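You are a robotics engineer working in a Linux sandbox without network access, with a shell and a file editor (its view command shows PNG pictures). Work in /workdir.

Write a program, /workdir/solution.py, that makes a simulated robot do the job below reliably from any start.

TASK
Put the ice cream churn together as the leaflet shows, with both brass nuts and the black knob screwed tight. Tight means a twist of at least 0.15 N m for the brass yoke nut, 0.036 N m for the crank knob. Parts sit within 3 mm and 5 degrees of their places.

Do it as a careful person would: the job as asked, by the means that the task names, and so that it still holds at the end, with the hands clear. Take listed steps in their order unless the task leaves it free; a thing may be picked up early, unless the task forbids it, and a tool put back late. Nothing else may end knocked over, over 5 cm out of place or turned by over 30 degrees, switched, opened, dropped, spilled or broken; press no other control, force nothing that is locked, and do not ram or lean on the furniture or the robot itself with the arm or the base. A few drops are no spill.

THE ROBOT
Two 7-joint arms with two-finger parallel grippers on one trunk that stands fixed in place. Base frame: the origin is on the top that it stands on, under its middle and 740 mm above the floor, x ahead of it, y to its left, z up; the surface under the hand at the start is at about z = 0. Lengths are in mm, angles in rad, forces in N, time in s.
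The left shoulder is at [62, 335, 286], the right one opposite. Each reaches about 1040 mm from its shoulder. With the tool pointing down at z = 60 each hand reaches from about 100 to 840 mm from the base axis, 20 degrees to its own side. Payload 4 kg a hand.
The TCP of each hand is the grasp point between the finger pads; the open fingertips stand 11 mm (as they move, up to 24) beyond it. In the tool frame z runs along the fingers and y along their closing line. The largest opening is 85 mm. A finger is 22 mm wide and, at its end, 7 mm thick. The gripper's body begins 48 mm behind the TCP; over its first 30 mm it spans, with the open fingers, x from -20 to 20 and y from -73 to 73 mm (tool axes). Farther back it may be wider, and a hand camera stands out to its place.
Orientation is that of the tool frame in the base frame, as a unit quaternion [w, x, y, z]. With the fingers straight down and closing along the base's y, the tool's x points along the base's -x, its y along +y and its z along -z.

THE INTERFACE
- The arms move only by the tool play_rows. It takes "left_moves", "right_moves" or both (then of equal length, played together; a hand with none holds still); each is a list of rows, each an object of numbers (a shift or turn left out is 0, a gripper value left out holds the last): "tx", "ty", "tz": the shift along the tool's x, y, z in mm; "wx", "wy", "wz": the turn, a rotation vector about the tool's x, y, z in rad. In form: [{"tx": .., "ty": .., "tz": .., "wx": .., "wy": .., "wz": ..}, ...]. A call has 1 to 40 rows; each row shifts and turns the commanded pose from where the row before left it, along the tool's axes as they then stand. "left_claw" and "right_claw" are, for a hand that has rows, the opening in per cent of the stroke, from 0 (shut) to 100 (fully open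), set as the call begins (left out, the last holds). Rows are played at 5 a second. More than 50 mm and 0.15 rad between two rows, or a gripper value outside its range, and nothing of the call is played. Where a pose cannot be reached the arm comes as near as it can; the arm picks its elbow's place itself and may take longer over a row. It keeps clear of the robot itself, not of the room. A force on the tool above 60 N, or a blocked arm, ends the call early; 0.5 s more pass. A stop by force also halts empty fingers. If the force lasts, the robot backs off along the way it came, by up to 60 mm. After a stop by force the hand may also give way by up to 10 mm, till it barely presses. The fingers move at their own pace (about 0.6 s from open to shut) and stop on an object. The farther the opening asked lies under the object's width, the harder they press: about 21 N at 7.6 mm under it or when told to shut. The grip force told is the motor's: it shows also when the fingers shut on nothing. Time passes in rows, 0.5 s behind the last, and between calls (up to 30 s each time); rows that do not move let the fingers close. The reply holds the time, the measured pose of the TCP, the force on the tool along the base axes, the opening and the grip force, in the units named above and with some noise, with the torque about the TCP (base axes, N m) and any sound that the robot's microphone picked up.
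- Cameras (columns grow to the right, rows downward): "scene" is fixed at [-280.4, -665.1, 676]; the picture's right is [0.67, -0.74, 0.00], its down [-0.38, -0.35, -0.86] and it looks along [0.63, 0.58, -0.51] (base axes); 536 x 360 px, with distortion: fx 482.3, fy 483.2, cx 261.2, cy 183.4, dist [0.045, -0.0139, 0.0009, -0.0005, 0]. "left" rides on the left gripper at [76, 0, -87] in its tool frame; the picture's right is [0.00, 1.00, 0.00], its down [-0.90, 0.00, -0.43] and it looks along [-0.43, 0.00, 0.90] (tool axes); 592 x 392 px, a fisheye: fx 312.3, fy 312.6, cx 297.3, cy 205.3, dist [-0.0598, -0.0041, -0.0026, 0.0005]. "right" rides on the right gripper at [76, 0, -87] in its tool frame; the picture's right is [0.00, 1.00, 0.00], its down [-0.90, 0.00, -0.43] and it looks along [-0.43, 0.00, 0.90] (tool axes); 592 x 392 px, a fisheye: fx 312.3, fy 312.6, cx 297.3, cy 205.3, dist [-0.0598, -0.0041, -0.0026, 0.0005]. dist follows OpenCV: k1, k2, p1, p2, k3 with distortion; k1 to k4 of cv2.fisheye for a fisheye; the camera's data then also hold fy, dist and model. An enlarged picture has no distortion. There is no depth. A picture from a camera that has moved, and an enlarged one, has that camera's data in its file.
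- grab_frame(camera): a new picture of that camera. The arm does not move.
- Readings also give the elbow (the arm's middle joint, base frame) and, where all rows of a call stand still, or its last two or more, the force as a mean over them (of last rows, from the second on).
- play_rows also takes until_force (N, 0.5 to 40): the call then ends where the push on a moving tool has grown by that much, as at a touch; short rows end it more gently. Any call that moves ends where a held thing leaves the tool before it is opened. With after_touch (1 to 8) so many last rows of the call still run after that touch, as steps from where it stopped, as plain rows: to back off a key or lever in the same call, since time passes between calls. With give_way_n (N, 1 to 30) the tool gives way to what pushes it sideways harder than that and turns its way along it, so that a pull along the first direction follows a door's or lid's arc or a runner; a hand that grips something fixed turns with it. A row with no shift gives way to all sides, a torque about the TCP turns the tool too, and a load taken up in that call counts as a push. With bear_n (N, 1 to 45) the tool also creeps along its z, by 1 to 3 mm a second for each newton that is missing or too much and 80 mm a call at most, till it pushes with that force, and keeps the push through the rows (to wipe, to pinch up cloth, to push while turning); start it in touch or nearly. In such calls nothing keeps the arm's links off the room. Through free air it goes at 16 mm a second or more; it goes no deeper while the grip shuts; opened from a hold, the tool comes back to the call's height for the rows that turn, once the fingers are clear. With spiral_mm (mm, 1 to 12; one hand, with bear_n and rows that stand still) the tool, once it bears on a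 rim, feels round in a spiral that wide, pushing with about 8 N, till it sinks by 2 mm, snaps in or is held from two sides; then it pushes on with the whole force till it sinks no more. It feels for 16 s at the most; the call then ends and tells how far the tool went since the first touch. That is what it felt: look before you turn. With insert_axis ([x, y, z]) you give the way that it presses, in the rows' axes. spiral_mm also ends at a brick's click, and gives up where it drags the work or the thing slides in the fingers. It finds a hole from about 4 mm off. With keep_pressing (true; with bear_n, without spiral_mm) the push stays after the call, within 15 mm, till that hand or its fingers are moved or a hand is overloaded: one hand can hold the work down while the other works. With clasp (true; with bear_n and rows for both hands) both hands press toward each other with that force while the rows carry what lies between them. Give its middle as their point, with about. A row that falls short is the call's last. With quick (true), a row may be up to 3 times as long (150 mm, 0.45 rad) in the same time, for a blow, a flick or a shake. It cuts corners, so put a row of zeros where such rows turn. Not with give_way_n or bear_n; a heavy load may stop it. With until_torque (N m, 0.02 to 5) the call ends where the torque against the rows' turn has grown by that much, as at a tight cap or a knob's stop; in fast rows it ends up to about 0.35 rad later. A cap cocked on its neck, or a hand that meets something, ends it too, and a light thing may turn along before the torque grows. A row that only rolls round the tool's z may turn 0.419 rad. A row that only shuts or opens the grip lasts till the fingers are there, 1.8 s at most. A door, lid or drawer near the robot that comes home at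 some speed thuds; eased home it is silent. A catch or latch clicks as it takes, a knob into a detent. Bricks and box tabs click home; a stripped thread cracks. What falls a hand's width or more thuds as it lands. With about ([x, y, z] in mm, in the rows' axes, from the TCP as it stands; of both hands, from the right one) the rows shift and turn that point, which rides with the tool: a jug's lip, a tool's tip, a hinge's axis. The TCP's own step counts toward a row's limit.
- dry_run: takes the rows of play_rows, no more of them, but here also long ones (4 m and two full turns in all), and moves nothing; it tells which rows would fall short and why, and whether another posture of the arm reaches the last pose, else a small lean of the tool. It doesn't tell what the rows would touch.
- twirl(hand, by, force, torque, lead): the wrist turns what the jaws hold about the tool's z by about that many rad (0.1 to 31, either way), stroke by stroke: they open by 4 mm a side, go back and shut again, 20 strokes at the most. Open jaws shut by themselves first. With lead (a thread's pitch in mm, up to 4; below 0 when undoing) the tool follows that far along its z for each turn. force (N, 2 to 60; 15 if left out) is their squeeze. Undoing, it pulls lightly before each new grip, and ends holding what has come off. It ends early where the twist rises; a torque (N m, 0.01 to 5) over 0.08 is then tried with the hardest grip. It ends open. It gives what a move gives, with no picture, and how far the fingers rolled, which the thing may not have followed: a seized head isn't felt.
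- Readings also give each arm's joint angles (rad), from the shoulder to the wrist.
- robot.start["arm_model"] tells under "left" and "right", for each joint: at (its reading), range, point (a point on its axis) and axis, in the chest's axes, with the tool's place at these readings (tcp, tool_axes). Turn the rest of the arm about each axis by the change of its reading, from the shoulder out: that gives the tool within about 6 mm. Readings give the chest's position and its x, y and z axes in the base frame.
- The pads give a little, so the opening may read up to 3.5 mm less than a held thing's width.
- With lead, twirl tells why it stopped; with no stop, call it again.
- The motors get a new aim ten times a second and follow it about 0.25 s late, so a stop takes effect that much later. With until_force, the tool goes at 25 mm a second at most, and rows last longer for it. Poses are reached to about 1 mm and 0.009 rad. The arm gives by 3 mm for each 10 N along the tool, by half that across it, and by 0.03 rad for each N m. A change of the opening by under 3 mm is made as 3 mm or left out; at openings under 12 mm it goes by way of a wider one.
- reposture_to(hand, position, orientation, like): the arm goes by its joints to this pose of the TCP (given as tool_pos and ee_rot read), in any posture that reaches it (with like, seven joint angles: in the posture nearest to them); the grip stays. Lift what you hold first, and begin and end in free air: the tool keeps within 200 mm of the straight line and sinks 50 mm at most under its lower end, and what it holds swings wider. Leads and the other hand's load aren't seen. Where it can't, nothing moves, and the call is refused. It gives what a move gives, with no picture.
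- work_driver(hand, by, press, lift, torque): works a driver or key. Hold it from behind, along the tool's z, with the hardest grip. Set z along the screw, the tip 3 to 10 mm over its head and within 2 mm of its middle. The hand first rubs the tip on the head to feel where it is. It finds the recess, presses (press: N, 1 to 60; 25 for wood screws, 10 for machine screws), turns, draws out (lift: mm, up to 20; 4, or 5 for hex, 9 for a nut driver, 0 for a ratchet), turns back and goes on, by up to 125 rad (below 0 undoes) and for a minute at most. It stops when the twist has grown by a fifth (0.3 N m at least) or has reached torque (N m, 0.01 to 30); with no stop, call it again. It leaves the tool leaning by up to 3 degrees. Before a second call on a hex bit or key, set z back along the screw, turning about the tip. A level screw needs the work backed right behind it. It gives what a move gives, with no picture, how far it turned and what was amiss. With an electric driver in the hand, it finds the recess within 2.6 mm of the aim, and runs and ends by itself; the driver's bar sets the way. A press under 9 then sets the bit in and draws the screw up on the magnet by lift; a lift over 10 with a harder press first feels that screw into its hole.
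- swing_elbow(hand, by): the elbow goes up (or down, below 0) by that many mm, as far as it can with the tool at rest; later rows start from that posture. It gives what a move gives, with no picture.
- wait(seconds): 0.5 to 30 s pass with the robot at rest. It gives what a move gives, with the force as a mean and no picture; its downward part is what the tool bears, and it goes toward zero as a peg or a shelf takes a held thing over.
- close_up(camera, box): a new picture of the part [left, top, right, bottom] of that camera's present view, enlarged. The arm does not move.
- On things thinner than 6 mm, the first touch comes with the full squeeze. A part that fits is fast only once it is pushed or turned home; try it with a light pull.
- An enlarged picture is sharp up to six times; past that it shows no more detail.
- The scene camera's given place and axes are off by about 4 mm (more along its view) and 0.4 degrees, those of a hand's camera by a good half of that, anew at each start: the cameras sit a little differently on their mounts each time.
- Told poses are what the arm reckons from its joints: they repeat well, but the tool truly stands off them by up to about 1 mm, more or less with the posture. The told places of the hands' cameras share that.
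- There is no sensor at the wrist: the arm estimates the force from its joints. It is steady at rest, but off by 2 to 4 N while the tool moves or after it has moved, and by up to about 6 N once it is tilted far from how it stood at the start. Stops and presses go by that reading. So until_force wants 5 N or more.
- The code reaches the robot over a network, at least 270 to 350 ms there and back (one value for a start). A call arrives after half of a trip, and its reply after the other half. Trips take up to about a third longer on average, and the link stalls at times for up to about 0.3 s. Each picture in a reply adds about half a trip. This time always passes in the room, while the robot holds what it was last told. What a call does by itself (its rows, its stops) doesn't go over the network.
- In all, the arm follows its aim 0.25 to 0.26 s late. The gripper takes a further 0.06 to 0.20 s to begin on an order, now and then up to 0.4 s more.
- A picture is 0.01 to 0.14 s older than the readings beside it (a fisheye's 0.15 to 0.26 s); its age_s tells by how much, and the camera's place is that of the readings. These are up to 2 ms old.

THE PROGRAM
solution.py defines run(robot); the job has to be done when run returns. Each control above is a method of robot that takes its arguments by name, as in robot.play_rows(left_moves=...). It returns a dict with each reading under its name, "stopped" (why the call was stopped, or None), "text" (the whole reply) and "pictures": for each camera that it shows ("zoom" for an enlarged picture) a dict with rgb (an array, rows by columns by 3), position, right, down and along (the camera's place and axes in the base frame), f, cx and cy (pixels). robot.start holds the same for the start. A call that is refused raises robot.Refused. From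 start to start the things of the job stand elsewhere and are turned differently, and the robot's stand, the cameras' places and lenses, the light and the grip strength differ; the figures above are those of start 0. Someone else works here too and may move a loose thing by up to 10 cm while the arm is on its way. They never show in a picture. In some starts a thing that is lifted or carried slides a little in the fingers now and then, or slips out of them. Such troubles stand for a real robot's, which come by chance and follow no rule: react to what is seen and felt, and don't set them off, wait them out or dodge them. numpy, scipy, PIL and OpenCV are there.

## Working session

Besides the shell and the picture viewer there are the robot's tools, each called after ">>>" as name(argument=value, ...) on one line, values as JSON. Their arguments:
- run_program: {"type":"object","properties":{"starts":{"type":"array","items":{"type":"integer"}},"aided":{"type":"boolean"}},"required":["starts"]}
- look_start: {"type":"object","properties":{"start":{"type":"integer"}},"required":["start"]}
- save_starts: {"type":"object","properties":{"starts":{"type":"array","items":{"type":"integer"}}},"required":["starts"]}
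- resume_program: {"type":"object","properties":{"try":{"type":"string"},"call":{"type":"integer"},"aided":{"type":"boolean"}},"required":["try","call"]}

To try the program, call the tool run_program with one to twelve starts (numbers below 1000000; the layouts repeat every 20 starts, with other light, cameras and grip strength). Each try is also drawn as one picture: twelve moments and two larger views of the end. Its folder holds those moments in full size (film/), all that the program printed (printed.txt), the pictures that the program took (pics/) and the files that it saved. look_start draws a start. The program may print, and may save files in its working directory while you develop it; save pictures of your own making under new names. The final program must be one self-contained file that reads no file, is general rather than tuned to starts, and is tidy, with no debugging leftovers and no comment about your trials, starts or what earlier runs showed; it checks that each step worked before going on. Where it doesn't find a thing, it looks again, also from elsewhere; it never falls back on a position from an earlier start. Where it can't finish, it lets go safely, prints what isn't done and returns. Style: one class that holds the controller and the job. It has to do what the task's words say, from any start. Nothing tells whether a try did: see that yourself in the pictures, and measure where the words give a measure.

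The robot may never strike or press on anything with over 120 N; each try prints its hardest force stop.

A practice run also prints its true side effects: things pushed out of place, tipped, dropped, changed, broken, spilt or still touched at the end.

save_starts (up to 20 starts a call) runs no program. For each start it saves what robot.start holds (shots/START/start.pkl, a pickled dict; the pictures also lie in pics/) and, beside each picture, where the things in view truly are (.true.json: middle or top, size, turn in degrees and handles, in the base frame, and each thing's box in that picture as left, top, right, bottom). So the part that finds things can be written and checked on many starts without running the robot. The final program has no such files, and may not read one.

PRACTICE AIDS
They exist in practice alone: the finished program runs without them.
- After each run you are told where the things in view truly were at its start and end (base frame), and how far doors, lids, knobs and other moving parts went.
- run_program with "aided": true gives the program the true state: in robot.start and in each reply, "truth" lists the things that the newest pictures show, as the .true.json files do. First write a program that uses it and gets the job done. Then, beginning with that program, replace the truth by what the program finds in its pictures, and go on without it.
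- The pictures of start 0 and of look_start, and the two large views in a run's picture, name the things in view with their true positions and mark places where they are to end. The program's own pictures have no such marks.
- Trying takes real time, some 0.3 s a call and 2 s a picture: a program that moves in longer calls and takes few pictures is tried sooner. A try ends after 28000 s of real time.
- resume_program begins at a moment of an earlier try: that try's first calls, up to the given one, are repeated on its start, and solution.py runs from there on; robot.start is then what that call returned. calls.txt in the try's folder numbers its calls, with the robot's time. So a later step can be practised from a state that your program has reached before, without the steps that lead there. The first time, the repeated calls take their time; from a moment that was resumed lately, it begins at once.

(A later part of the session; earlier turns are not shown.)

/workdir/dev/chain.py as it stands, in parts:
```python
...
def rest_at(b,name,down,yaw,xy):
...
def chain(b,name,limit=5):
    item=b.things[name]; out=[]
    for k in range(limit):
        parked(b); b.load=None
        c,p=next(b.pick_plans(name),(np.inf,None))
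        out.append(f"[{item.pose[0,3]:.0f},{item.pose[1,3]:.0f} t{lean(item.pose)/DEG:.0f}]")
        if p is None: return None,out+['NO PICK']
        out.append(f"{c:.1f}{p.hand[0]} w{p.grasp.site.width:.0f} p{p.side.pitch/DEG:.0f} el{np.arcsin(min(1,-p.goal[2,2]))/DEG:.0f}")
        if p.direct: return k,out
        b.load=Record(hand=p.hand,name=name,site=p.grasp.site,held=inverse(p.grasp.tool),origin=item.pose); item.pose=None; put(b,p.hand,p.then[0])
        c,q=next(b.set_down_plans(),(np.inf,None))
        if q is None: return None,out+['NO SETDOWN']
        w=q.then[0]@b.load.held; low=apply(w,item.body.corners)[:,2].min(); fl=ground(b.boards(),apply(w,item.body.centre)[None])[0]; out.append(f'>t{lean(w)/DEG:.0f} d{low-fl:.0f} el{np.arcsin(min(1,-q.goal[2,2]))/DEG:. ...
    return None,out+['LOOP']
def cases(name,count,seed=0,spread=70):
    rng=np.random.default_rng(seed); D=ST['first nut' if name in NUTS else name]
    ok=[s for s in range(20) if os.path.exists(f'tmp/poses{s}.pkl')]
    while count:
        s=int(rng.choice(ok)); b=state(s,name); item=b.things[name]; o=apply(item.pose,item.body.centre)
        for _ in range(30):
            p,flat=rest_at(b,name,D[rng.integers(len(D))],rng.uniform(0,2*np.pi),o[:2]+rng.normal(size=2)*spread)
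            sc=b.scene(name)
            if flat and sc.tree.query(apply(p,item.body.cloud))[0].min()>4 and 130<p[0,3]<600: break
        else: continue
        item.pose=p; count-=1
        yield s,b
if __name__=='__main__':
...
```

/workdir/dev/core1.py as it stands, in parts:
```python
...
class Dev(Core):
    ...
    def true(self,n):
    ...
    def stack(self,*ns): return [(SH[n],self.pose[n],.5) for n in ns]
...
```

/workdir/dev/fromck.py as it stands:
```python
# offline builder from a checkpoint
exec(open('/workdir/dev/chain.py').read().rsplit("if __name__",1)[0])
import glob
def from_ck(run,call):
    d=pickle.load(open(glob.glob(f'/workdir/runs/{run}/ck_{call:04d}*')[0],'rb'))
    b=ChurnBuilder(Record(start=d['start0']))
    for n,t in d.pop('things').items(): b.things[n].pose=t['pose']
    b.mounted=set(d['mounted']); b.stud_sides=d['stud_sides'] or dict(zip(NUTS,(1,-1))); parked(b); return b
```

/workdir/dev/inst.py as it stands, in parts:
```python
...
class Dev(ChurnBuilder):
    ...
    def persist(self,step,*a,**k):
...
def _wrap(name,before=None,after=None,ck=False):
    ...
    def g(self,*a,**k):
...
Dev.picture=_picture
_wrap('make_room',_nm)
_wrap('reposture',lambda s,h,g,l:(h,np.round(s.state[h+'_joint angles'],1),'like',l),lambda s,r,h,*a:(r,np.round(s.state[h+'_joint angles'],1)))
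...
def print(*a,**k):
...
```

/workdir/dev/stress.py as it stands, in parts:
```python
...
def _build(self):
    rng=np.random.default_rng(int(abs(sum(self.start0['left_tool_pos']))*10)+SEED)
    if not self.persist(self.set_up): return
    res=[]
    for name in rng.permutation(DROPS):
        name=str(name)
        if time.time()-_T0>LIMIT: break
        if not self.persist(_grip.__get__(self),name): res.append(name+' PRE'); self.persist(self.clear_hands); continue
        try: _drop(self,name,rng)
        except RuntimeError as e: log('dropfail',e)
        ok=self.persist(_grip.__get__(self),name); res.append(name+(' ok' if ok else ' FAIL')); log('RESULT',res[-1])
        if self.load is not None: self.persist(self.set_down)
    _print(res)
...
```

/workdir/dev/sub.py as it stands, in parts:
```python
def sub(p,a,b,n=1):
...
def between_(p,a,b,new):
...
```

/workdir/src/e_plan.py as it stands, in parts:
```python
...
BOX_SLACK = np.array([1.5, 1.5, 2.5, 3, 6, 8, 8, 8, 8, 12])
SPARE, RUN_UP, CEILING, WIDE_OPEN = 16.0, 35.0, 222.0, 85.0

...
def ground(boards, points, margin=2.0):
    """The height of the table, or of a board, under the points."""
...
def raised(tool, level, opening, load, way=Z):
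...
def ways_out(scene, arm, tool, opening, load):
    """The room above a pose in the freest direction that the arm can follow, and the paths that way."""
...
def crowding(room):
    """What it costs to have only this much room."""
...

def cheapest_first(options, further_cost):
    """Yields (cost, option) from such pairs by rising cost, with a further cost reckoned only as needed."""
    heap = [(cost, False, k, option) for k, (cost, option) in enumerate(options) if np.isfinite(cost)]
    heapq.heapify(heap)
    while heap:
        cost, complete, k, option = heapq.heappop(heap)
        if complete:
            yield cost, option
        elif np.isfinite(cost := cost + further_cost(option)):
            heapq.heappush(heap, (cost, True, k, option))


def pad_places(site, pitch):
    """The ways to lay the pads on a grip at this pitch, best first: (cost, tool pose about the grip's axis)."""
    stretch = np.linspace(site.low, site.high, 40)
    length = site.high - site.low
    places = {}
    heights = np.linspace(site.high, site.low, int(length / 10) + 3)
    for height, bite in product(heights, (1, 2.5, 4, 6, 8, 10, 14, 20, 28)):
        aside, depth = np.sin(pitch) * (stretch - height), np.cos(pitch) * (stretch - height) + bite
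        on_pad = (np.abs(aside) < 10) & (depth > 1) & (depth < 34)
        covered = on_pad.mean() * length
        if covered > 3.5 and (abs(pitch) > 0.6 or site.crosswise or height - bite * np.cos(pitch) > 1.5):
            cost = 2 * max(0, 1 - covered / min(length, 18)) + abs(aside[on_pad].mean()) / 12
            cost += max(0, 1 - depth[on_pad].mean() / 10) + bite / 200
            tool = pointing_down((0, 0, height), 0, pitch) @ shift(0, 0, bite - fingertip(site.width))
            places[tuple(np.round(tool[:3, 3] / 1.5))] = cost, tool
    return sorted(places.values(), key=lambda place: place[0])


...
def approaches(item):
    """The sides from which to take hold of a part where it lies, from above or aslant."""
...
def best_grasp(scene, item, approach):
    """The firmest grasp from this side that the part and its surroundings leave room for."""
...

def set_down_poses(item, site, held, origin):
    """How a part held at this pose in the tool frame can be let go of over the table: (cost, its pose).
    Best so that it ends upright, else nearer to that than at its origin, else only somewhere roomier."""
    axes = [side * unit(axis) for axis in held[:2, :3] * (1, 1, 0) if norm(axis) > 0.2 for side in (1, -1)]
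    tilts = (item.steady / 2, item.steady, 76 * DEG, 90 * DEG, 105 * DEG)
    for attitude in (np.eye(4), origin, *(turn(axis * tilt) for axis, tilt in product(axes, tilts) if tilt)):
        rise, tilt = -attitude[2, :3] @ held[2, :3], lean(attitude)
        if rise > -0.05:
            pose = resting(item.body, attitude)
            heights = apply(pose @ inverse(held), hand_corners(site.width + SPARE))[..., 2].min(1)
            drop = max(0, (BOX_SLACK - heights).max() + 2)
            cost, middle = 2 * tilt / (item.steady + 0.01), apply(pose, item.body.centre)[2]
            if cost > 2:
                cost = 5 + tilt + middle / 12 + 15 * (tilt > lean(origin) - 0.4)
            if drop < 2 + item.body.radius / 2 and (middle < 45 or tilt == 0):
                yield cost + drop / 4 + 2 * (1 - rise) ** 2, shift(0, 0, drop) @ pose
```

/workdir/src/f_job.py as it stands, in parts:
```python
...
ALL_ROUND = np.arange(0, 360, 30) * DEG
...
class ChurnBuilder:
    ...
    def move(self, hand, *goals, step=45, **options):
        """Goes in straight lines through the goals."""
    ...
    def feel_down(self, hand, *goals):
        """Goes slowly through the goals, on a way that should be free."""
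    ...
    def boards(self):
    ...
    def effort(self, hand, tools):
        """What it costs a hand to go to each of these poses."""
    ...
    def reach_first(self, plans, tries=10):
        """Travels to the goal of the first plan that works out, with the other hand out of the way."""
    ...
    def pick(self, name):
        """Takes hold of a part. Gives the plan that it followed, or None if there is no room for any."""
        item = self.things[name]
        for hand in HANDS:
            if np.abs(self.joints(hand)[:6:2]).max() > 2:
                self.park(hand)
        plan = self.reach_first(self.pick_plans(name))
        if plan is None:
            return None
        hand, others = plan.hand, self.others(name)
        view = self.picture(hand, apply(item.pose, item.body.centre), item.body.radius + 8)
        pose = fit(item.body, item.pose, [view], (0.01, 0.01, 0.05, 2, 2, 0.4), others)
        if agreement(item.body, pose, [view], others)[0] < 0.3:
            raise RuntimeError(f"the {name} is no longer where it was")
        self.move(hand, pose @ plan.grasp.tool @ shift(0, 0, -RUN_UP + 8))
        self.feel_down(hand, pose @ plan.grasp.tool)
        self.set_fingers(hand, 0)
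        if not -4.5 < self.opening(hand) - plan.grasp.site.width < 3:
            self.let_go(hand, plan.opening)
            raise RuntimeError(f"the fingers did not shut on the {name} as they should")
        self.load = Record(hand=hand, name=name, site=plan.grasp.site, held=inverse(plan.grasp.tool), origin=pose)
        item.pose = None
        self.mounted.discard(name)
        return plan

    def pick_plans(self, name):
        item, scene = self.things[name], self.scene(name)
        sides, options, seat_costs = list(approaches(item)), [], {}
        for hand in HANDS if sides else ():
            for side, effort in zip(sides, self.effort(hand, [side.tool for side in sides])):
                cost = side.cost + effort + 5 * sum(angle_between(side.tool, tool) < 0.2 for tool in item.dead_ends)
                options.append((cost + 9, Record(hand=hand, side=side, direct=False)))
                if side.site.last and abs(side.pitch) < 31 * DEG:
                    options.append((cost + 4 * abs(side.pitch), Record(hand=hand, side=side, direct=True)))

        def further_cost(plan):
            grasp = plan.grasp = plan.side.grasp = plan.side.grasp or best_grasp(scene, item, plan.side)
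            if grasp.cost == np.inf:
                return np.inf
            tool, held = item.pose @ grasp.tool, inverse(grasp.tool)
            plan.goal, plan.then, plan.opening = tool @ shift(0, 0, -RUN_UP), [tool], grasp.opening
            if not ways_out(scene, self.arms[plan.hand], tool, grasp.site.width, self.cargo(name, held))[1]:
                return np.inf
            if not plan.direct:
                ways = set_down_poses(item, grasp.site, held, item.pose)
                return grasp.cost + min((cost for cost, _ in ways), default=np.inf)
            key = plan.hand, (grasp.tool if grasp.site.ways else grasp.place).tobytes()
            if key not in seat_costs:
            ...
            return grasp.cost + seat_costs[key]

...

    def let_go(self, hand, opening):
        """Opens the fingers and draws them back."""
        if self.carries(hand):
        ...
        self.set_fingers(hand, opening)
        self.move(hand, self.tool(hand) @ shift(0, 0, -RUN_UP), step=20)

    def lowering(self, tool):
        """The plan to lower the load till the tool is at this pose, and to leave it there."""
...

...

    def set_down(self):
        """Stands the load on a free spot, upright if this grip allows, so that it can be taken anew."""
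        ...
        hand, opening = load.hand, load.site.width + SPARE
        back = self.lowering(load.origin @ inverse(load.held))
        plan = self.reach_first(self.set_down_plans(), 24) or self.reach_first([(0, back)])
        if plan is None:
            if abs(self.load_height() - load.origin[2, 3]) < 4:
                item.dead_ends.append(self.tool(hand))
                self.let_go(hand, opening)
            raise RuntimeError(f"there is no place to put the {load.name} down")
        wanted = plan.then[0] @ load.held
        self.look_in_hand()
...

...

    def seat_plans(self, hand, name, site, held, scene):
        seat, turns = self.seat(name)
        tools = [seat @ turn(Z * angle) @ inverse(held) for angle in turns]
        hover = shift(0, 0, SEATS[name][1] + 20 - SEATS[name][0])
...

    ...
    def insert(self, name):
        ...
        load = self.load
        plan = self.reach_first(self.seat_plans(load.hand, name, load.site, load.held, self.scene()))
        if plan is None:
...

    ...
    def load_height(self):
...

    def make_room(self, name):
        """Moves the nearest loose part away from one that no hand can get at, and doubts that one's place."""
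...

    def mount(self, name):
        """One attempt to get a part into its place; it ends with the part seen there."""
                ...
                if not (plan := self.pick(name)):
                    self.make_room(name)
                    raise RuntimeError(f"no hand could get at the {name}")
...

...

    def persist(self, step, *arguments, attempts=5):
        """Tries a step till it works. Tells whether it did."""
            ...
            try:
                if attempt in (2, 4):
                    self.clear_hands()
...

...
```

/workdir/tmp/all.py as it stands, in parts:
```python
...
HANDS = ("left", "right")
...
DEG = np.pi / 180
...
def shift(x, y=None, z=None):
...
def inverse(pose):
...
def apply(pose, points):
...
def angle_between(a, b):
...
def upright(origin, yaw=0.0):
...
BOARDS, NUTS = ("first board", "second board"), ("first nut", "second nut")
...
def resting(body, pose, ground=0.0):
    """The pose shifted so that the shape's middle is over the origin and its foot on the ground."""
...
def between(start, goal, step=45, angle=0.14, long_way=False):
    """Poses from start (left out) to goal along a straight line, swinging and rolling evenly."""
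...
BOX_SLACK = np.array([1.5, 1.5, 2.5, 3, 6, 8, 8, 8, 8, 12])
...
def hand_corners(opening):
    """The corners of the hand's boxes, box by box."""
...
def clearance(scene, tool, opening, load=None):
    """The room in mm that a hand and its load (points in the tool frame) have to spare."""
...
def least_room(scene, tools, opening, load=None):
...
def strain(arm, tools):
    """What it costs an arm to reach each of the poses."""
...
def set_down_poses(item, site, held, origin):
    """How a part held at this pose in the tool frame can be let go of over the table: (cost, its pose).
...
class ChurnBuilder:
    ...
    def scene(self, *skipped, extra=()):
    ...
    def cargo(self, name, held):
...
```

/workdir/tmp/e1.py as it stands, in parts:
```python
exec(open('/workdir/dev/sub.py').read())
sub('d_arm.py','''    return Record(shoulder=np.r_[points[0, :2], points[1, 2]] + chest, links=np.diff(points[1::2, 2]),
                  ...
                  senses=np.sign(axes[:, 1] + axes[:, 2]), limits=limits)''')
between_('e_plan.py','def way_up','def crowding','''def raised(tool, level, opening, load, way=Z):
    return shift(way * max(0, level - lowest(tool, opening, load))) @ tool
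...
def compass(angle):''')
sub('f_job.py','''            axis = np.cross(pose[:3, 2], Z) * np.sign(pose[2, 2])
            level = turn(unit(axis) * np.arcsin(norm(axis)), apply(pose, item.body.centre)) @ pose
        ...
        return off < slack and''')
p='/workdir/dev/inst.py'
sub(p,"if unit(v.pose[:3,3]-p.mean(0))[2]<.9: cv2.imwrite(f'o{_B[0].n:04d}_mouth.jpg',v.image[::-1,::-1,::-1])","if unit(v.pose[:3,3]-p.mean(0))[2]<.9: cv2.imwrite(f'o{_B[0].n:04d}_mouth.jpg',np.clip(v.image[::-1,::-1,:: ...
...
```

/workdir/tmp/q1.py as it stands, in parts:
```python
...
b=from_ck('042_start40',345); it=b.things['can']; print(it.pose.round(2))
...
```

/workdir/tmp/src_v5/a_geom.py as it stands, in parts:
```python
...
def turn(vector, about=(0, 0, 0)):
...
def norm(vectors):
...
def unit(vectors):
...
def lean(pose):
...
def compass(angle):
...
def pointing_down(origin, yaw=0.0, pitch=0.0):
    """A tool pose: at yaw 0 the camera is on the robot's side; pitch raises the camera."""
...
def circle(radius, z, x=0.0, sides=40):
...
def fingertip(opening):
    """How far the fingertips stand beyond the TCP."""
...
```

```bash
cd /workdir && cat >> tmp/q1.py <<'E'
load=b.load; scene=b.scene(); cargo=b.cargo('can',load.held)
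pose=min(set_down_poses(it,load.site,load.held,load.origin),key=lambda w:w[0])[1]
for hand in HANDS:
  print(hand)
  for x in range(140,661,40):
    row=''
    for y in range(-560,641,40):
        tools=[upright((x,y,0),yaw*DEG)@pose@inverse(load.held) for yaw in range(0,360,30)]
        e=strain(b.arms[hand],tools); ok=np.isfinite(e)
        cl=[min(clearance(scene,shift(0,0,25)@t,74,cargo),least_room(scene,[t,t@shift(0,0,-35)],74)) for t,o in zip(tools,ok) if o]
        room=cKDTree(scene.cloud[:,:2]).query((x,y))[0]
        row+=' %s%d/%d'%('#' if room<60 else ' ',sum(c>=10 for c in cl),ok.sum()) if ok.sum()<10 else ' %s%d/X'%('#' if room<60 else ' ',min(9,sum(c>=10 for c in cl)))
    print(x,row)
t=upright((400,-400,0))@pose@inverse(load.held)
print((apply(t,hand_corners(74))[...,2].min(1)-BOX_SLACK).round())
E
python3 tmp/q1.py | tail -32; python3 - <<'E'
import json,glob
for s in (0,1,2,4,9):
    t=json.load(open(glob.glob(f'/workdir/shots/{s}/pics/*scene.true.json')[0]))
    t=t['things'] if isinstance(t,dict) else t
    print(s,[(x['name'],x.get('centre')) for x in t if 'table' in x['name'] or 'leaflet' in x['name'] or 'basket' in x['name']])
E
```

```text
[(np.float64(18.0), array([ 297., -393.,   84.]))] 16.704485654830933
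left
140   1/3  1/3  0/4  1/5 #1/5 #0/5 #0/6 #0/7  0/7  0/6  1/6  0/7 #1/7 #0/7 #0/9 #0/9  0/8  1/8  1/8  1/9  1/9 #0/9 #0/X #0/X #0/9  5/9  5/9  7/9  8/9  8/9  8/9
180   1/3  1/3  1/4  1/5  0/5  0/5  0/6 #0/6 #0/7 #0/6  0/6 #0/6 #0/7 #0/8 #0/X  1/9  1/9  0/9 #1/9 #0/8 #0/8 #1/9  1/9  1/9  3/9  4/8  4/8  6/9  7/9  7/9  7/9
220   1/3  2/3  2/4  0/4  0/5  0/5 #0/6 #0/6 #0/6 #0/8 #0/6 #0/6 #0/7 #0/8 #0/7 #0/9  0/9 #0/9 #0/8 #0/8 #0/9 #0/8 #0/9  3/9  2/8  3/9  3/8  4/8  5/9  6/9  6/8
260   2/3  2/4  2/4  0/4  0/4  0/5 #0/6 #0/6 #0/6 #0/7 #0/7 #0/6 #0/7 #0/6 #0/7 #0/8 #0/9 #0/9 #0/8 #0/9 #0/9 #0/8 #0/9 #0/9 #0/8 #0/9 #0/9 #1/9  2/8  6/9  5/7
300   2/3  2/4  1/4  1/4  0/4 #0/5 #0/6 #0/6 #0/6 #0/7 #0/6 #0/7 #0/7 #0/6 #0/6 #0/7 #0/9 #0/8 #0/9 #0/9 #0/9 #0/8 #0/9 #0/9 #0/8 #0/9 #0/9 #0/9 #0/9  1/8  5/8
340   1/2  1/4  1/4  1/4 #0/4 #0/5 #0/5 #0/6 #0/6  0/7 #0/7 #0/6 #0/8 #0/7 #0/7 #0/8 #0/8 #0/8 #0/9 #0/9 #0/9 #0/8 #0/9 #0/9 #0/9 #0/9 #0/9 #0/9 #0/8 #1/8  5/8
380   1/2  1/3  0/4 #0/4 #0/4 #0/5 #0/5 #1/5 #0/6 #0/7 #0/7 #0/6 #0/7 #0/6 #0/6 #0/7  0/8 #0/7 #0/8 #0/8 #0/9 #0/9 #0/9 #0/9 #0/9 #0/X #0/8 #0/8 #0/6 #0/7  4/7
420   2/2  1/3  0/3 #0/4 #0/4 #0/5 #0/5 #0/5 #0/5 #0/7 #0/7 #0/7 #0/6 #0/6 #0/6 #0/6 #0/7 #0/6 #0/6 #0/7  0/8 #0/7 #0/8 #0/8 #0/8 #0/8 #0/8 #0/6 #0/6 #0/7  3/6
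460   2/2  0/2 #1/3 #0/3 #0/4 #0/5 #0/5 #0/5 #0/5 #0/5 #0/6 #0/7 #0/7 #0/8 #0/6 #0/6 #0/7 #0/6 #0/6 #0/7  0/8 #0/8 #0/6 #0/6 #0/6 #0/8 #0/7 #0/7 #0/7 #0/8  3/7
500   1/2  0/2 #0/3 #0/3 #0/3 #0/4  0/5 #0/5 #0/5 #0/5 #0/6 #0/6 #0/6 #0/6 #0/6 #0/7 #0/7 #0/8 #0/7 #0/6  0/6 #0/7 #0/7 #0/6 #0/7 #0/6 #0/6 #0/6 #0/6 #0/6  3/6
540   1/1  1/2  0/3  0/3 #0/3  0/3  0/4 #0/5 #0/5 #0/5 #0/6 #0/6 #0/6 #0/6 #0/7 #0/6 #0/6 #0/6 #0/7 #0/6  0/6 #0/6 #0/6 #0/8 #0/6 #0/6 #0/6 #0/6 #0/7 #1/6  3/7
580   1/1  1/1  2/3  0/3  1/3  0/3  0/4 #0/4 #0/4 #0/5 #0/6 #0/6 #0/6 #0/6 #0/6 #0/7 #0/7 #0/6 #0/6 #0/7  0/6  0/7 #0/7 #0/6 #0/6 #0/7 #0/7 #0/8 #1/7  2/7  4/7
620   0/0  1/1  0/1  1/3  0/3  0/3  0/4 #0/4 #0/4 #0/4 #0/4 #0/5 #0/6 #0/6 #0/6 #0/7 #0/7 #0/7 #0/7 #0/7  1/7  0/7  0/6  0/6  0/7  0/7  1/7  0/6  1/6  2/6  3/6
660   0/0  0/0  0/1  1/2  0/3  0/3  0/3 #0/4 #0/4 #0/4 #0/4 #0/5 #0/5 #0/5 #0/5 #0/5 #0/6 #0/6 #0/6 #1/6  1/6  2/6  1/7  1/7  1/7  0/6  0/6  1/6  2/6  4/6  4/6
right
140   8/8  8/8  8/9  7/9 #2/X #0/X #0/X #0/9  1/8  1/9  2/9  1/9 #0/9 #0/9 #0/9 #0/8  0/8  1/6  1/6  0/7  0/7 #0/6 #0/6 #0/6 #0/5  0/4  0/4  1/4  1/3  1/3  0/2
180   9/9  9/9  9/9  7/8  5/9  1/9  2/9 #1/9 #1/9 #2/8  1/8 #0/9 #0/9 #0/9 #0/8  0/7  0/7  0/6 #1/6 #0/8 #0/6 #0/6  0/6  0/6  0/5  0/4  0/4  0/4  1/3  0/2  0/2
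220   9/9  8/9  7/8  6/8  4/9  4/8 #0/9 #0/8 #0/9 #1/9 #1/8 #0/8 #0/9 #0/9 #0/8 #0/6  1/7 #0/6 #0/7 #0/7 #0/6 #0/6 #0/6  1/6  0/4  0/4  0/4  0/4  0/3  0/2  1/2
260   8/9  7/8  7/8  6/9  5/9  4/8 #0/9 #0/8 #0/8 #0/9 #0/9 #0/8 #0/9 #0/8 #0/7 #0/6 #0/6 #0/7 #0/6 #0/7 #0/7 #0/6 #0/6 #0/5 #0/4 #0/4 #0/4 #0/4  0/2  0/2  1/2
300   8/9  8/9  7/9  6/9  3/8 #0/8 #0/9 #0/9 #1/8 #0/9 #0/9 #0/9 #0/9 #0/8 #0/8 #0/7 #0/7 #0/6 #0/6 #0/7 #0/7 #0/6 #0/5 #0/5 #0/5 #0/4 #0/4 #0/3 #0/3  0/2  0/2
340   7/8  7/9  6/9  5/9 #0/8 #0/9 #0/9 #0/9 #0/8  0/9 #0/9 #0/8 #0/7 #0/8 #0/7 #0/6 #0/6 #0/6 #0/7 #0/7 #0/7 #0/5 #0/5 #0/5 #0/5 #0/4 #0/4 #0/3 #0/3 #0/2  0/1
380   7/8  5/8  5/8 #0/9 #0/9 #0/9 #0/9 #0/9 #0/9 #0/9 #1/8 #0/7 #0/6 #0/7 #0/6 #0/6  0/6 #0/6 #0/7 #0/7 #0/6 #0/5 #0/5 #0/5 #0/5 #0/4 #0/3 #0/3 #0/2 #0/2  0/1
420   6/7  4/6  4/7 #0/7 #0/8 #0/8 #0/8 #0/8 #0/7 #0/8 #0/7 #0/6 #0/6 #0/7 #0/6 #0/6 #0/8 #0/7 #0/6 #0/6  0/6 #0/5 #0/5 #0/5 #0/5 #0/3 #0/3 #0/3 #0/2 #0/1  0/0
460   6/7  4/6 #5/7 #1/8 #0/8 #0/7 #0/6 #0/6 #0/8 #0/8 #0/7 #0/7 #0/7 #0/7 #0/7 #0/6 #0/7 #0/6 #0/6 #0/6  0/5 #0/5 #0/5 #0/5 #0/4 #0/3 #0/3 #0/3 #0/2 #0/1  0/0
500   5/7  4/7 #3/6 #2/6 #1/6 #2/7  0/6 #0/6 #0/7 #0/6 #0/6 #0/6 #0/7 #0/6 #0/6 #0/7 #0/6 #0/6 #0/6 #0/6  0/5 #0/5 #0/4 #0/4 #0/3 #0/3 #0/3 #0/3 #0/1 #0/1  0/0
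540   4/6  5/7  3/6  3/6 #3/6  3/6  0/7 #0/8 #0/6 #0/6 #0/6 #0/7 #0/6 #0/6 #0/7 #0/7 #0/6 #0/6 #0/6 #0/6  0/4 #0/4 #0/4 #0/4 #0/3 #0/3 #0/3 #0/2 #0/1 #0/0  0/0
580   6/7  4/6  5/7  3/6  3/6  3/7  1/6 #0/6 #0/7 #0/7 #0/8 #0/7 #0/7 #0/7 #0/7 #0/6 #0/6 #0/5 #0/5 #0/5  0/4  0/4 #0/4 #0/4 #0/3 #0/3 #0/2 #0/1 #0/1  0/0  0/0
620   6/7  6/7  5/7  4/6  4/7  4/7  1/6 #0/6 #0/7 #0/7 #0/6 #0/6 #0/6 #0/6 #0/6 #0/5 #0/5 #0/5 #0/5 #0/4  0/4  0/4  0/4  0/4  0/3  0/2  0/2  0/1  0/0  0/0  0/0
660   4/6  4/6  4/6  4/6  3/6  4/7  3/7 #1/7 #0/7 #0/6 #0/6 #0/6 #0/6 #0/6 #0/5 #0/5 #0/5 #0/5 #0/5 #0/4  0/4  1/4  0/4  0/2  0/2  0/2  0/1  0/0  0/0  0/0  0/0
[ 41.  47.  52.  57.  60.  62. 127.  46. 156. 125.]
0 [('churn leaflet', [565.0, -40.0, 133.0])]
1 [('churn leaflet', [516.0, 10.0, 133.0])]
2 [('churn leaflet', [489.0, 96.0, 133.0]), ('ironing basket', [380.0, 587.0, 23.0])]
4 [('churn leaflet', [567.0, 183.0, 133.0]), ('ironing basket', [430.0, 587.0, 23.0])]
9 [('churn leaflet', [515.0, 60.0, 133.0])]
```

```bash
cd /workdir && cat > tmp/q2.py <<'E'
import json,glob,cv2,numpy as np,pickle
ims=[]
for s in (0,1,2,4,7,9):
    p=pickle.load(open(f'/workdir/shots/{s}/start.pkl','rb'))['pictures']['scene']
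    R=np.c_[p['right'],p['down'],p['along']]; 
    x,y=np.meshgrid(np.arange(900,-300,-2.5),np.arange(900,-900,-2.5),indexing='ij')
    P=(np.stack([x,y,0*x],-1)-p['position'])@R
    u=P[...,0]/P[...,2]; v=P[...,1]/P[...,2]; r2=u*u+v*v; k=1+p['dist'][0]*r2+p['dist'][1]*r2*r2
    im=cv2.remap(p['rgb'][...,::-1].copy(),(u*k*p['f']+p['cx']).astype('f'),(v*k*p['f']+p['cy']).astype('f'),1)
    for Y in (-600,-440,480,700): cv2.line(im,(int((900-Y)/2.5),0),(int((900-Y)/2.5),480),(0,255,255),1)
    for X in (0,220,460,700): cv2.line(im,(0,int((900-X)/2.5)),(720,int((900-X)/2.5)),(0,255,255),1)
    cv2.putText(im,str(s),(5,25),0,1,(255,255,255),2); ims.append(im)
cv2.imwrite('tmp/last.png',np.vstack([np.hstack(ims[i:i+2]) for i in (0,2,4)]))
E
python3 tmp/q2.py
```

```text
(no output)
```

View /workdir/tmp/last.png

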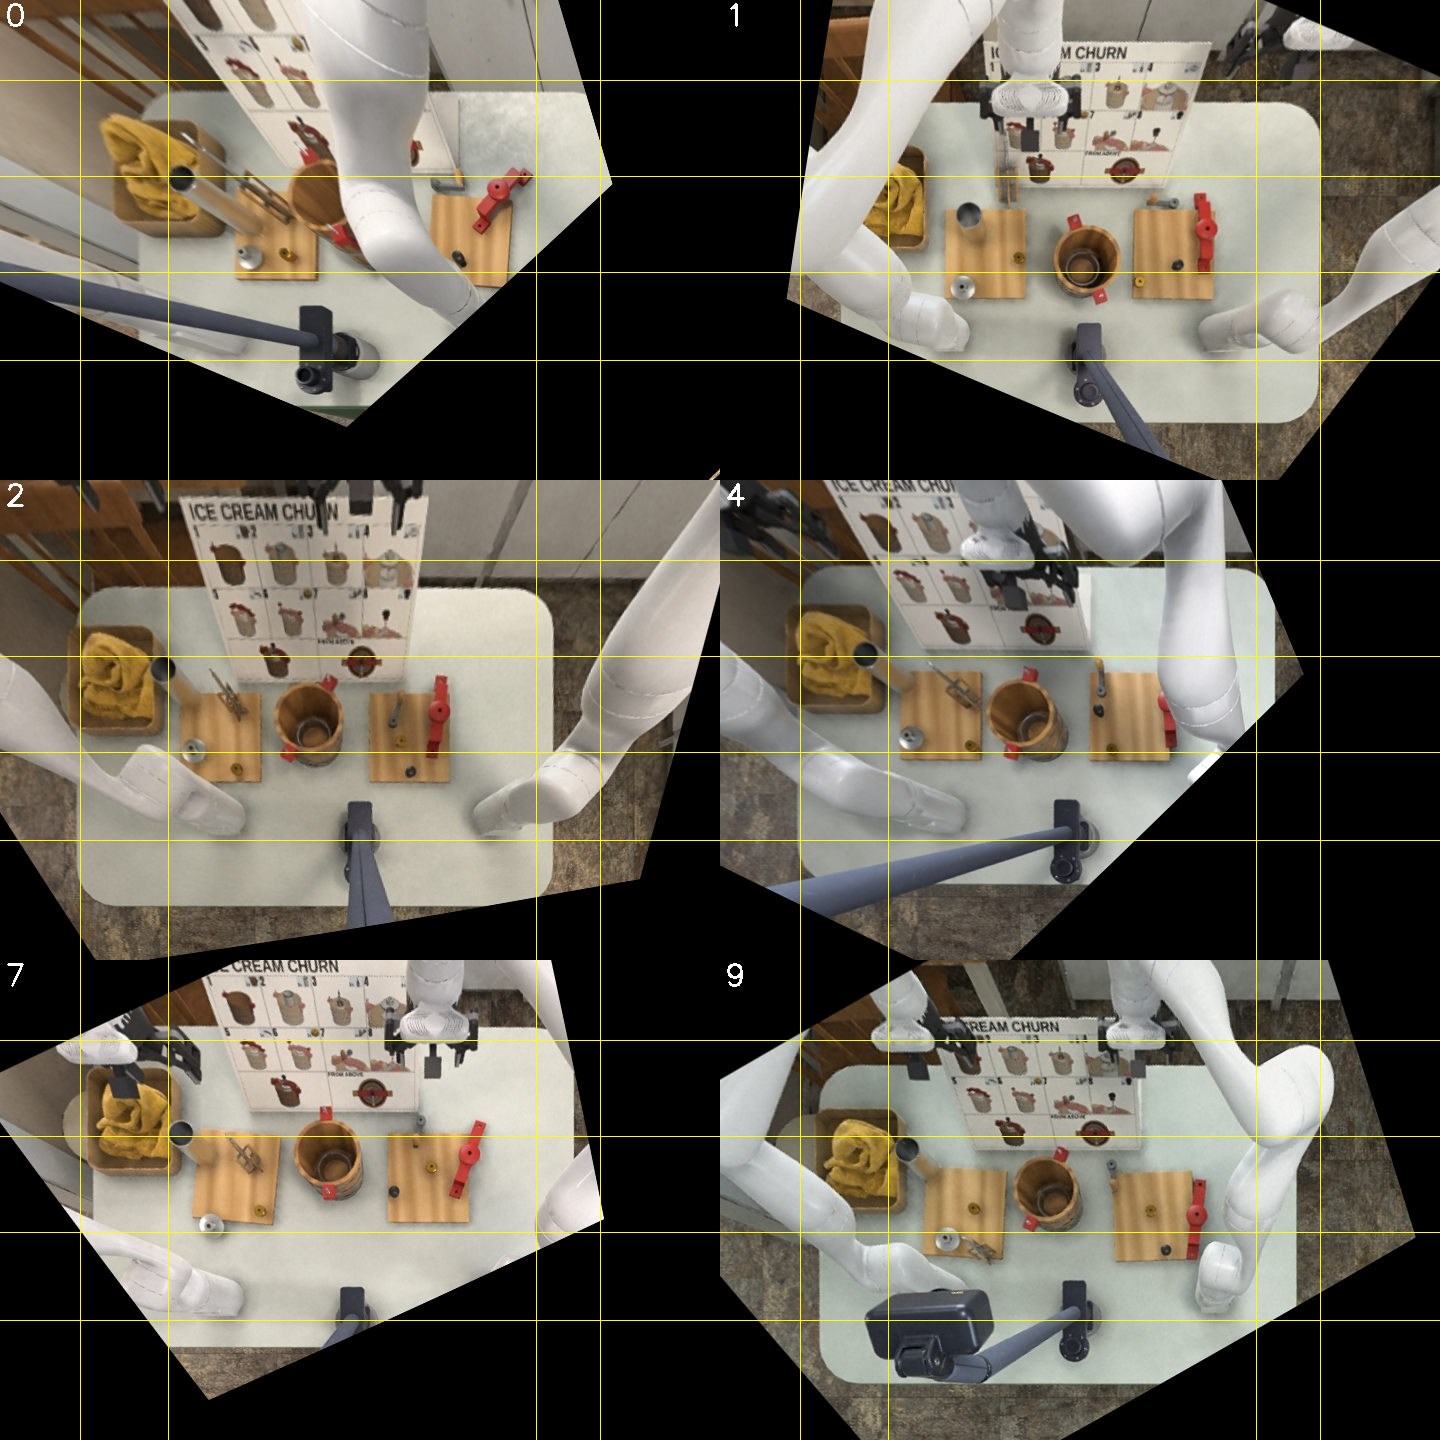

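```bash
cd /workdir && cp -r src tmp/src_v6a && cat > tmp/ed.py <<'E'
exec(open('/workdir/dev/sub.py').read())
between_('e_plan.py','def cheapest_first','def pad_places','''def cheapest_first(options, *further_costs):
    """Yields (cost, option) from such pairs by rising cost, with further costs reckoned only as needed."""
    heap = [(cost, 0, k, option) for k, (cost, option) in enumerate(options) if np.isfinite(cost)]
    heapq.heapify(heap)
    while heap:
        cost, stage, k, option = heapq.heappop(heap)
        if stage == len(further_costs):
            yield cost, option
        elif np.isfinite(cost := cost + further_costs[stage](option)):
            heapq.heappush(heap, (cost, stage + 1, k, option))


def drawn_back(tool):
    """Where opened fingers go to be clear of a part: level if one of them is under it."""
    way = tool[:3, 2] * (1, 1, abs(tool[2, 1]) < 0.6)
    return shift(-RUN_UP * unit(way)) @ tool


''')
f='f_job.py'
between_(f,'        def further_cost(plan):','    def let_go','''        def grasp_cost(plan):
            grasp = plan.grasp = plan.side.grasp = plan.side.grasp or best_grasp(scene, item, plan.side)
            if grasp.cost == np.inf:
                return np.inf
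            tool, held = item.pose @ grasp.tool, inverse(grasp.tool)
            plan.goal, plan.then, plan.opening = tool @ shift(0, 0, -RUN_UP), [tool], grasp.opening
            plan.load = Record(hand=plan.hand, name=name, site=grasp.site, held=held, origin=item.pose)
            if not ways_out(scene, self.arms[plan.hand], tool, grasp.site.width, self.cargo(name, held))[1]:
                return np.inf
            plan.least = 0 if plan.direct else next(iter(set_down_poses(item, plan.load)), (np.inf,))[0]
            return grasp.cost + plan.least

        def onward_cost(plan):
            key = plan.hand, plan.direct, (plan.grasp.tool if plan.grasp.site.ways else plan.grasp.place).tobytes()
            if key not in known:
                plans = self.seat_plans if plan.direct else self.set_down_plans
                known[key] = next(plans(plan.load, scene), (np.inf,))[0]
            return known[key] - plan.least

        return cheapest_first(options, grasp_cost, onward_cost)

''')
sub(f,'sides, options, seat_costs = list(approaches(item)), [], {}','sides, options, known = list(approaches(item)), [], {}')
sub(f,'options.append((cost + 9, Record(hand=hand, side=side, direct=False)))','options.append((cost + 8, Record(hand=hand, side=side, direct=False)))')
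sub(f,'''        self.load = Record(hand=hand, name=name, site=plan.grasp.site, held=inverse(plan.grasp.tool), origin=pose)
        item.pose = None
''','''        self.load, plan.load.origin, item.pose = plan.load, pose, None
''')
sub(f,'''        self.move(hand, self.tool(hand) @ shift(0, 0, -RUN_UP), step=20)
''','''        self.move(hand, drawn_back(self.tool(hand)), step=20)
''')
between_(f,'    def lowering(','    def set_down(self)','''    def vantage(self, spots):
        """What it costs the better placed arm to reach down on each of the spots."""
        tools = [pointing_down((x, y, 40), np.pi) for x, y, _ in spots]
        return np.min([strain(arm, tools) for arm in self.arms.values()], axis=0)

    def set_down_plans(self, load, scene):
        item, middle = self.things[load.name], self.things["pail"].pose[1, 3]
        spots = np.array(list(product(range(180, 541, 40), middle + np.arange(-480, 481, 40), (0.0,))))
        footprint = np.vstack([circle(radius, 0, sides=12) for radius in (1, 16, min(item.body.radius, 50) + 5)])
        floors = ground(scene.boards, spots[:, None] + footprint)
        room = cKDTree(scene.cloud[:, :2]).query(spots[:, :2])[0]
        free = (np.ptp(floors, axis=1) == 0) & (room > 60)
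        spots, away = spots[free] + floors[free, :1] * Z, norm(spots[free, :2] - load.origin[:2, 3])
        costs = np.maximum(0, 130 - room[free]) / 40 + self.vantage(spots) + away / 400
        options = []
        for cost, pose in set_down_poses(item, load)[:4]:
            stays = (away < 100) * (abs(lean(pose) - lean(load.origin)) < 0.4)
            turned = [turn(Z * yaw) @ pose @ inverse(load.held) for yaw in ALL_ROUND]
            tools = [shift(spot) @ tool for spot, tool in product(spots, turned)]
            totals = np.repeat(cost + costs + 3 * stays, len(turned)) + self.effort(load.hand, tools)
            options += [(total, lowering(load.hand, tool)) for total, tool in zip(totals, tools) if total < np.inf]
        cargo, opening = self.cargo(load.name, load.held), load.site.width + SPARE
        return cheapest_first(options, lambda plan: crowding(min(
            clearance(scene, plan.goal, opening, cargo), least_room(scene, plan.then, opening)) - 10))

''')
sub(f,'''        back = self.lowering(load.origin @ inverse(load.held))
        plan = self.reach_first(self.set_down_plans(), 24) or self.reach_first([(0, back)])
        if plan is None:
            if abs(self.load_height() - load.origin[2, 3]) < 4:
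                item.dead_ends.append(self.tool(hand))
                self.let_go(hand, opening)
            raise RuntimeError(f"there is no place to put the {load.name} down")
''','''        plan = self.reach_first(self.set_down_plans(load, self.scene()), 24)
        if plan is None:
            item.dead_ends.append(load.origin @ inverse(load.held))
            if abs(self.load_height() - load.origin[2, 3]) < 4:
                return self.let_go(hand, opening)
            if not (plan := self.reach_first([(0, lowering(hand, item.dead_ends[-1]))])):
                raise RuntimeError(f"there is no place to put the {load.name} down")
''')
sub('e_plan.py','def pad_places','''def lowering(hand, tool):
    """The plan to lower a load till the tool is at this pose, and to leave it there."""
    return Record(hand=hand, goal=shift(0, 0, 25) @ tool, then=[tool, drawn_back(tool)], opening=None)


def pad_places''')
between_('e_plan.py','def set_down_poses',None,'''def set_down_poses(item, load):
    """How a part in hand can be let go of over the table, best first: (cost, its pose).
    Best so that it ends upright, else nearer to that than it was, else only somewhere roomier."""
    axes = [side * unit(axis) for axis in load.held[:2, :3] * (1, 1, 0) if norm(axis) > 0.2 for side in (1, -1)]
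    tilts, ways = (item.steady / 2, item.steady, 76 * DEG, 90 * DEG, 105 * DEG), []
    for attitude in (np.eye(4), load.origin, *(turn(axis * tilt) for axis, tilt in product(axes, tilts) if tilt)):
        rise, tilt = -attitude[2, :3] @ load.held[2, :3], lean(attitude)
        if rise > -0.05:
            pose = resting(item.body, attitude)
            heights = apply(pose @ inverse(load.held), hand_corners(load.site.width + SPARE))[..., 2].min(1)
            drop = max(0, (BOX_SLACK - heights).max() + 2)
            cost, middle = 2 * tilt / (item.steady + 0.01), apply(pose, item.body.centre)[2]
            if cost > 2:
                cost = 5 + tilt + middle / 12 + 15 * (tilt > lean(load.origin) - 0.4)
            if drop < 2 + item.body.radius / 2 and (middle < 45 or tilt == 0):
                ways.append((cost + drop / 4 + 2 * (1 - rise) ** 2, shift(0, 0, drop) @ pose))
    return sorted(ways, key=lambda way: way[0])


''')
sub(f,'''    def seat_plans(self, hand, name, site, held, scene):
        seat, turns = self.seat(name)
''','''    def seat_plans(self, load, scene):
        hand, name, site, held = load.hand, load.name, load.site, load.held
        seat, turns = self.seat(name)
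''')
sub(f,'self.seat_plans(load.hand, name, load.site, load.held, self.scene())','self.seat_plans(load, self.scene())')
between_(f,'    def make_room(','    def mount(','''    def push_plans(self, name):
        """Ways to sweep shut fingertips across a part's place that push it to where there is more room."""
        scene, whole, cloud = self.scene(name), self.scene(), self.cargo(name, self.things[name].pose)
        middle, floor, options = cloud.mean(0), cloud[:, 2].min(), []
        for angle in ALL_ROUND:
            way = compass(angle)
            ahead, aside = ((cloud - middle) @ np.c_[way, np.cross(Z, way)]).T
            gaps = [scene.tree.query(cloud + step * way)[0].min() for step in (PUSH / 3, PUSH / 1.5, PUSH)]
            if min(gaps) < 1 or ground(scene.boards, middle + PUSH * way) > floor + 4:
                continue
            touch = middle + way * (ahead + 5 * np.maximum(0, np.abs(aside) - 8)).min()
            cost = min(5, self.vantage([middle + PUSH * way])[0]) + max(0, 60 - gaps[-1]) / 10
            for yaw, pitch, run_up in product((90, 270, 0, 180), (0, 25, -25, 45, -45), (16, 30)):
                tool = pointing_down(touch * (1, 1, 0), angle + yaw * DEG, pitch * DEG) @ shift(0, 0, -fingertip(0))
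                tool = raised(tool, floor + 5, 0, None)
                goal, end = (shift(step * way) @ tool for step in (-run_up, PUSH - 9))
                options += [(cost + abs(pitch) / 45 + run_up / 30 + self.effort(hand, [goal])[0],
                             Record(hand=hand, goal=goal, then=[end], opening=0, way=way)) for hand in HANDS]
        return cheapest_first(options, lambda plan: crowding(min(
            clearance(whole, plan.goal, 0), least_room(scene, between(plan.goal, plan.then[0], 12), 0))))

    def push_clear(self, name):
        """Pushes a part away from what is round it. If there is no way to, its place is in doubt."""
        item = self.things[name]
        if plan := self.reach_first(self.push_plans(name)):
            self.feel_down(plan.hand, plan.then[0])
            self.move(plan.hand, shift(-10 * plan.way) @ plan.then[0])
        item.pose = plan and shift(PUSH * plan.way) @ item.pose

''')
sub(f,'self.make_room(name)','self.push_clear(name)')
sub('e_plan.py','SPARE, RUN_UP, CEILING, WIDE_OPEN = 16.0, 35.0, 222.0, 85.0','SPARE, RUN_UP, PUSH, CEILING, WIDE_OPEN = 16.0, 35.0, 45.0, 222.0, 85.0')
sub(f,'def persist(self, step, *arguments, attempts=5):','def persist(self, step, *arguments, attempts=8):')
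sub(f,'if attempt in (2, 4):','if attempt in (2, 4, 6):')
sub('/workdir/dev/inst.py',"_wrap('make_room',_nm)","_wrap('push_clear',_nm)")
sub('/workdir/dev/stress.py',"self.make_room(name)","self.push_clear(name)")
sub('/workdir/dev/stress.py',"    res=[]\n","    res=[]; self.stud_sides=dict(zip(NUTS,(1,-1)))\n")
sub('/workdir/dev/stress.py',"if self.load is not None: self.persist(self.set_down)","self.persist(self.clear_hands)")
sub('/workdir/dev/chain.py',"b.load=Record(hand=p.hand,name=name,site=p.grasp.site,held=inverse(p.grasp.tool),origin=item.pose)","b.load=p.load")
sub('/workdir/dev/chain.py',"b.set_down_plans()","b.set_down_plans(b.load,b.scene())")
sub('/workdir/dev/chain.py',"        if p is None: return None,out+['NO PICK']\n","""        if p is None:
            c,q=next(b.push_plans(name),(np.inf,None))
            if q is None: return None,out+['NO PICK NO PUSH']
            out.append(f'PUSH {c:.1f} el{np.arcsin(min(1,-q.goal[2,2]))/DEG:.0f}'); item.pose=shift(PUSH*q.way)@item.pose
            item.pose[2,3]+=ground(b.boards(),apply(item.pose,item.body.centre)[None])[0]-apply(item.pose,item.body.corners)[:,2].min(); continue
""")
E
python3 tmp/ed.py; tail -c 200 src/e_plan.py | od -c | tail -3; sed -n '/def effort/,/def can_follow/p' src/f_job.py; sed -n 50,100p src/a_geom.py
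```

```text
0000260   y   =   l   a   m   b   d   a       w   a   y   :       w   a
0000300   y   [   0   ]   )  \n  \n  \n
0000310
    def effort(self, hand, tools):
        """What it costs a hand to go to each of these poses."""
        tools = np.asarray(tools)
        swing = np.array([angle_between(self.tool(hand), tool) for tool in tools])
        far = np.abs(tools[:, 1, 3] - self.arms[hand].shoulder[1]) / 400
        return strain(self.arms[hand], tools) + 0.15 * swing + far + 0.7 * (hand in self.parked)

    def can_follow(self, hand, poses):
def apply(pose, points):
    return np.asarray(points, float) @ pose[:3, :3].T + pose[:3, 3]


def rotvec(pose):
    return Rotation.from_matrix(pose[:3, :3]).as_rotvec()


def norm(vectors):
    return np.linalg.norm(vectors, axis=-1)


def unit(vectors):
    return vectors / (norm(vectors)[..., None] + 1e-12)


def wrap(angle, period=2 * np.pi):
    return (angle + period / 2) % period - period / 2


def heading(pose):
    return np.arctan2(pose[1, 0], pose[0, 0])


def lean(pose):
    return np.arccos(np.clip(pose[2, 2], -1, 1))


def angle_between(a, b):
    return np.arccos(np.clip((np.sum(a[:3, :3] * b[:3, :3]) - 1) / 2, -1, 1))


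def swing_between(a, b):
    """The least turn that takes one direction into another, as a rotation vector."""
    return unit(np.cross(a, b)) * np.arctan2(norm(np.cross(a, b)), a @ b)


def compass(angle):
    return np.array([np.cos(angle), np.sin(angle), 0.0])


def upright(origin, yaw=0.0):
    return shift(origin) @ turn(Z * yaw)


def pointing_down(origin, yaw=0.0, pitch=0.0):
    """A tool pose: at yaw 0 the camera is on the robot's side; pitch raises the camera."""
    return upright(origin, yaw) @ turn(Y * (np.pi + pitch))


# ---------------------------------------------------------------- shapes
```

```bash
cd /workdir && cat > tmp/ed.py <<'E'
exec(open('/workdir/dev/sub.py').read())
sub('f_job.py','''        tools = np.asarray(tools)
        swing = np.array([angle_between(self.tool(hand), tool) for tool in tools])
''','''        tools, start = np.asarray(tools), self.tool(hand)
        swing = np.array([angle_between(start, tool) for tool in tools])
''')
sub('/workdir/dev/chain.py',"        item.pose=p; count-=1\n","""        if os.environ.get('TOUCH'):
            way=compass(rng.uniform(0,6.28)) if rng.random()<.6 else unit((b.things['pail'].pose-p)[:3,3]*(1,1,0))
            for _ in range(150):
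                q,flat=rest_at(b,name,-p[2,:3],0,(0,0)); q=shift(way)@p; g=ground(b.boards(),apply(q,item.body.corners),0)
                q[2,3]+=g.max()-apply(q,item.body.corners)[:,2].min()
                if sc.tree.query(apply(q,item.body.cloud))[0].min()<2.5: break
                p=q
            else: continue
            if np.ptp(g)>0: continue
        item.pose=p; count-=1
""")
E
python3 tmp/ed.py; (TOUCH=1 SHOW=2 timeout 560 python3 dev/chain.py knob 14 > tmp/c1.txt 2>&1 &); TOUCH=1 SHOW=2 timeout 560 python3 dev/chain.py first_nut 14 > tmp/c2.txt 2>&1; sleep 5; cat tmp/c1.txt tmp/c2.txt
```

```text
1 13 None [199,-6 t76] NO PICK NO PUSH 2s
3 17 None [396,113 t76] NO PICK NO PUSH 2s
7 6 None [259,56 t76] NO PICK NO PUSH 2s
10 11 3 [106,-288 t76] PUSH 8.3 el45 [83,-249 t76] PUSH 5.5 el45 [61,-210 t76] 35.1l w26 p90 el70 >t76 d0 el76 [170,-142 t76] 5.4r w26 p-30 el44 3s
12 6 None [285,62 t76] NO PICK NO PUSH 2s
13 6 None [327,-19 t76] PUSH 7.2 el45 [366,-42 t76] PUSH 3.7 el65 [327,-64 t76] NO PICK NO PUSH 4s
knob {1: 3, None: 5, 0: 4, 3: 1, 2: 1}
9 11 None [282,111 t180] NO PICK NO PUSH 2s
11 12 None [167,19 t44] NO PICK NO PUSH 2s
12 16 None [44,48 t44] NO PICK NO PUSH 2s
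first nut {0: 4, 2: 5, 1: 2, None: 3}
```

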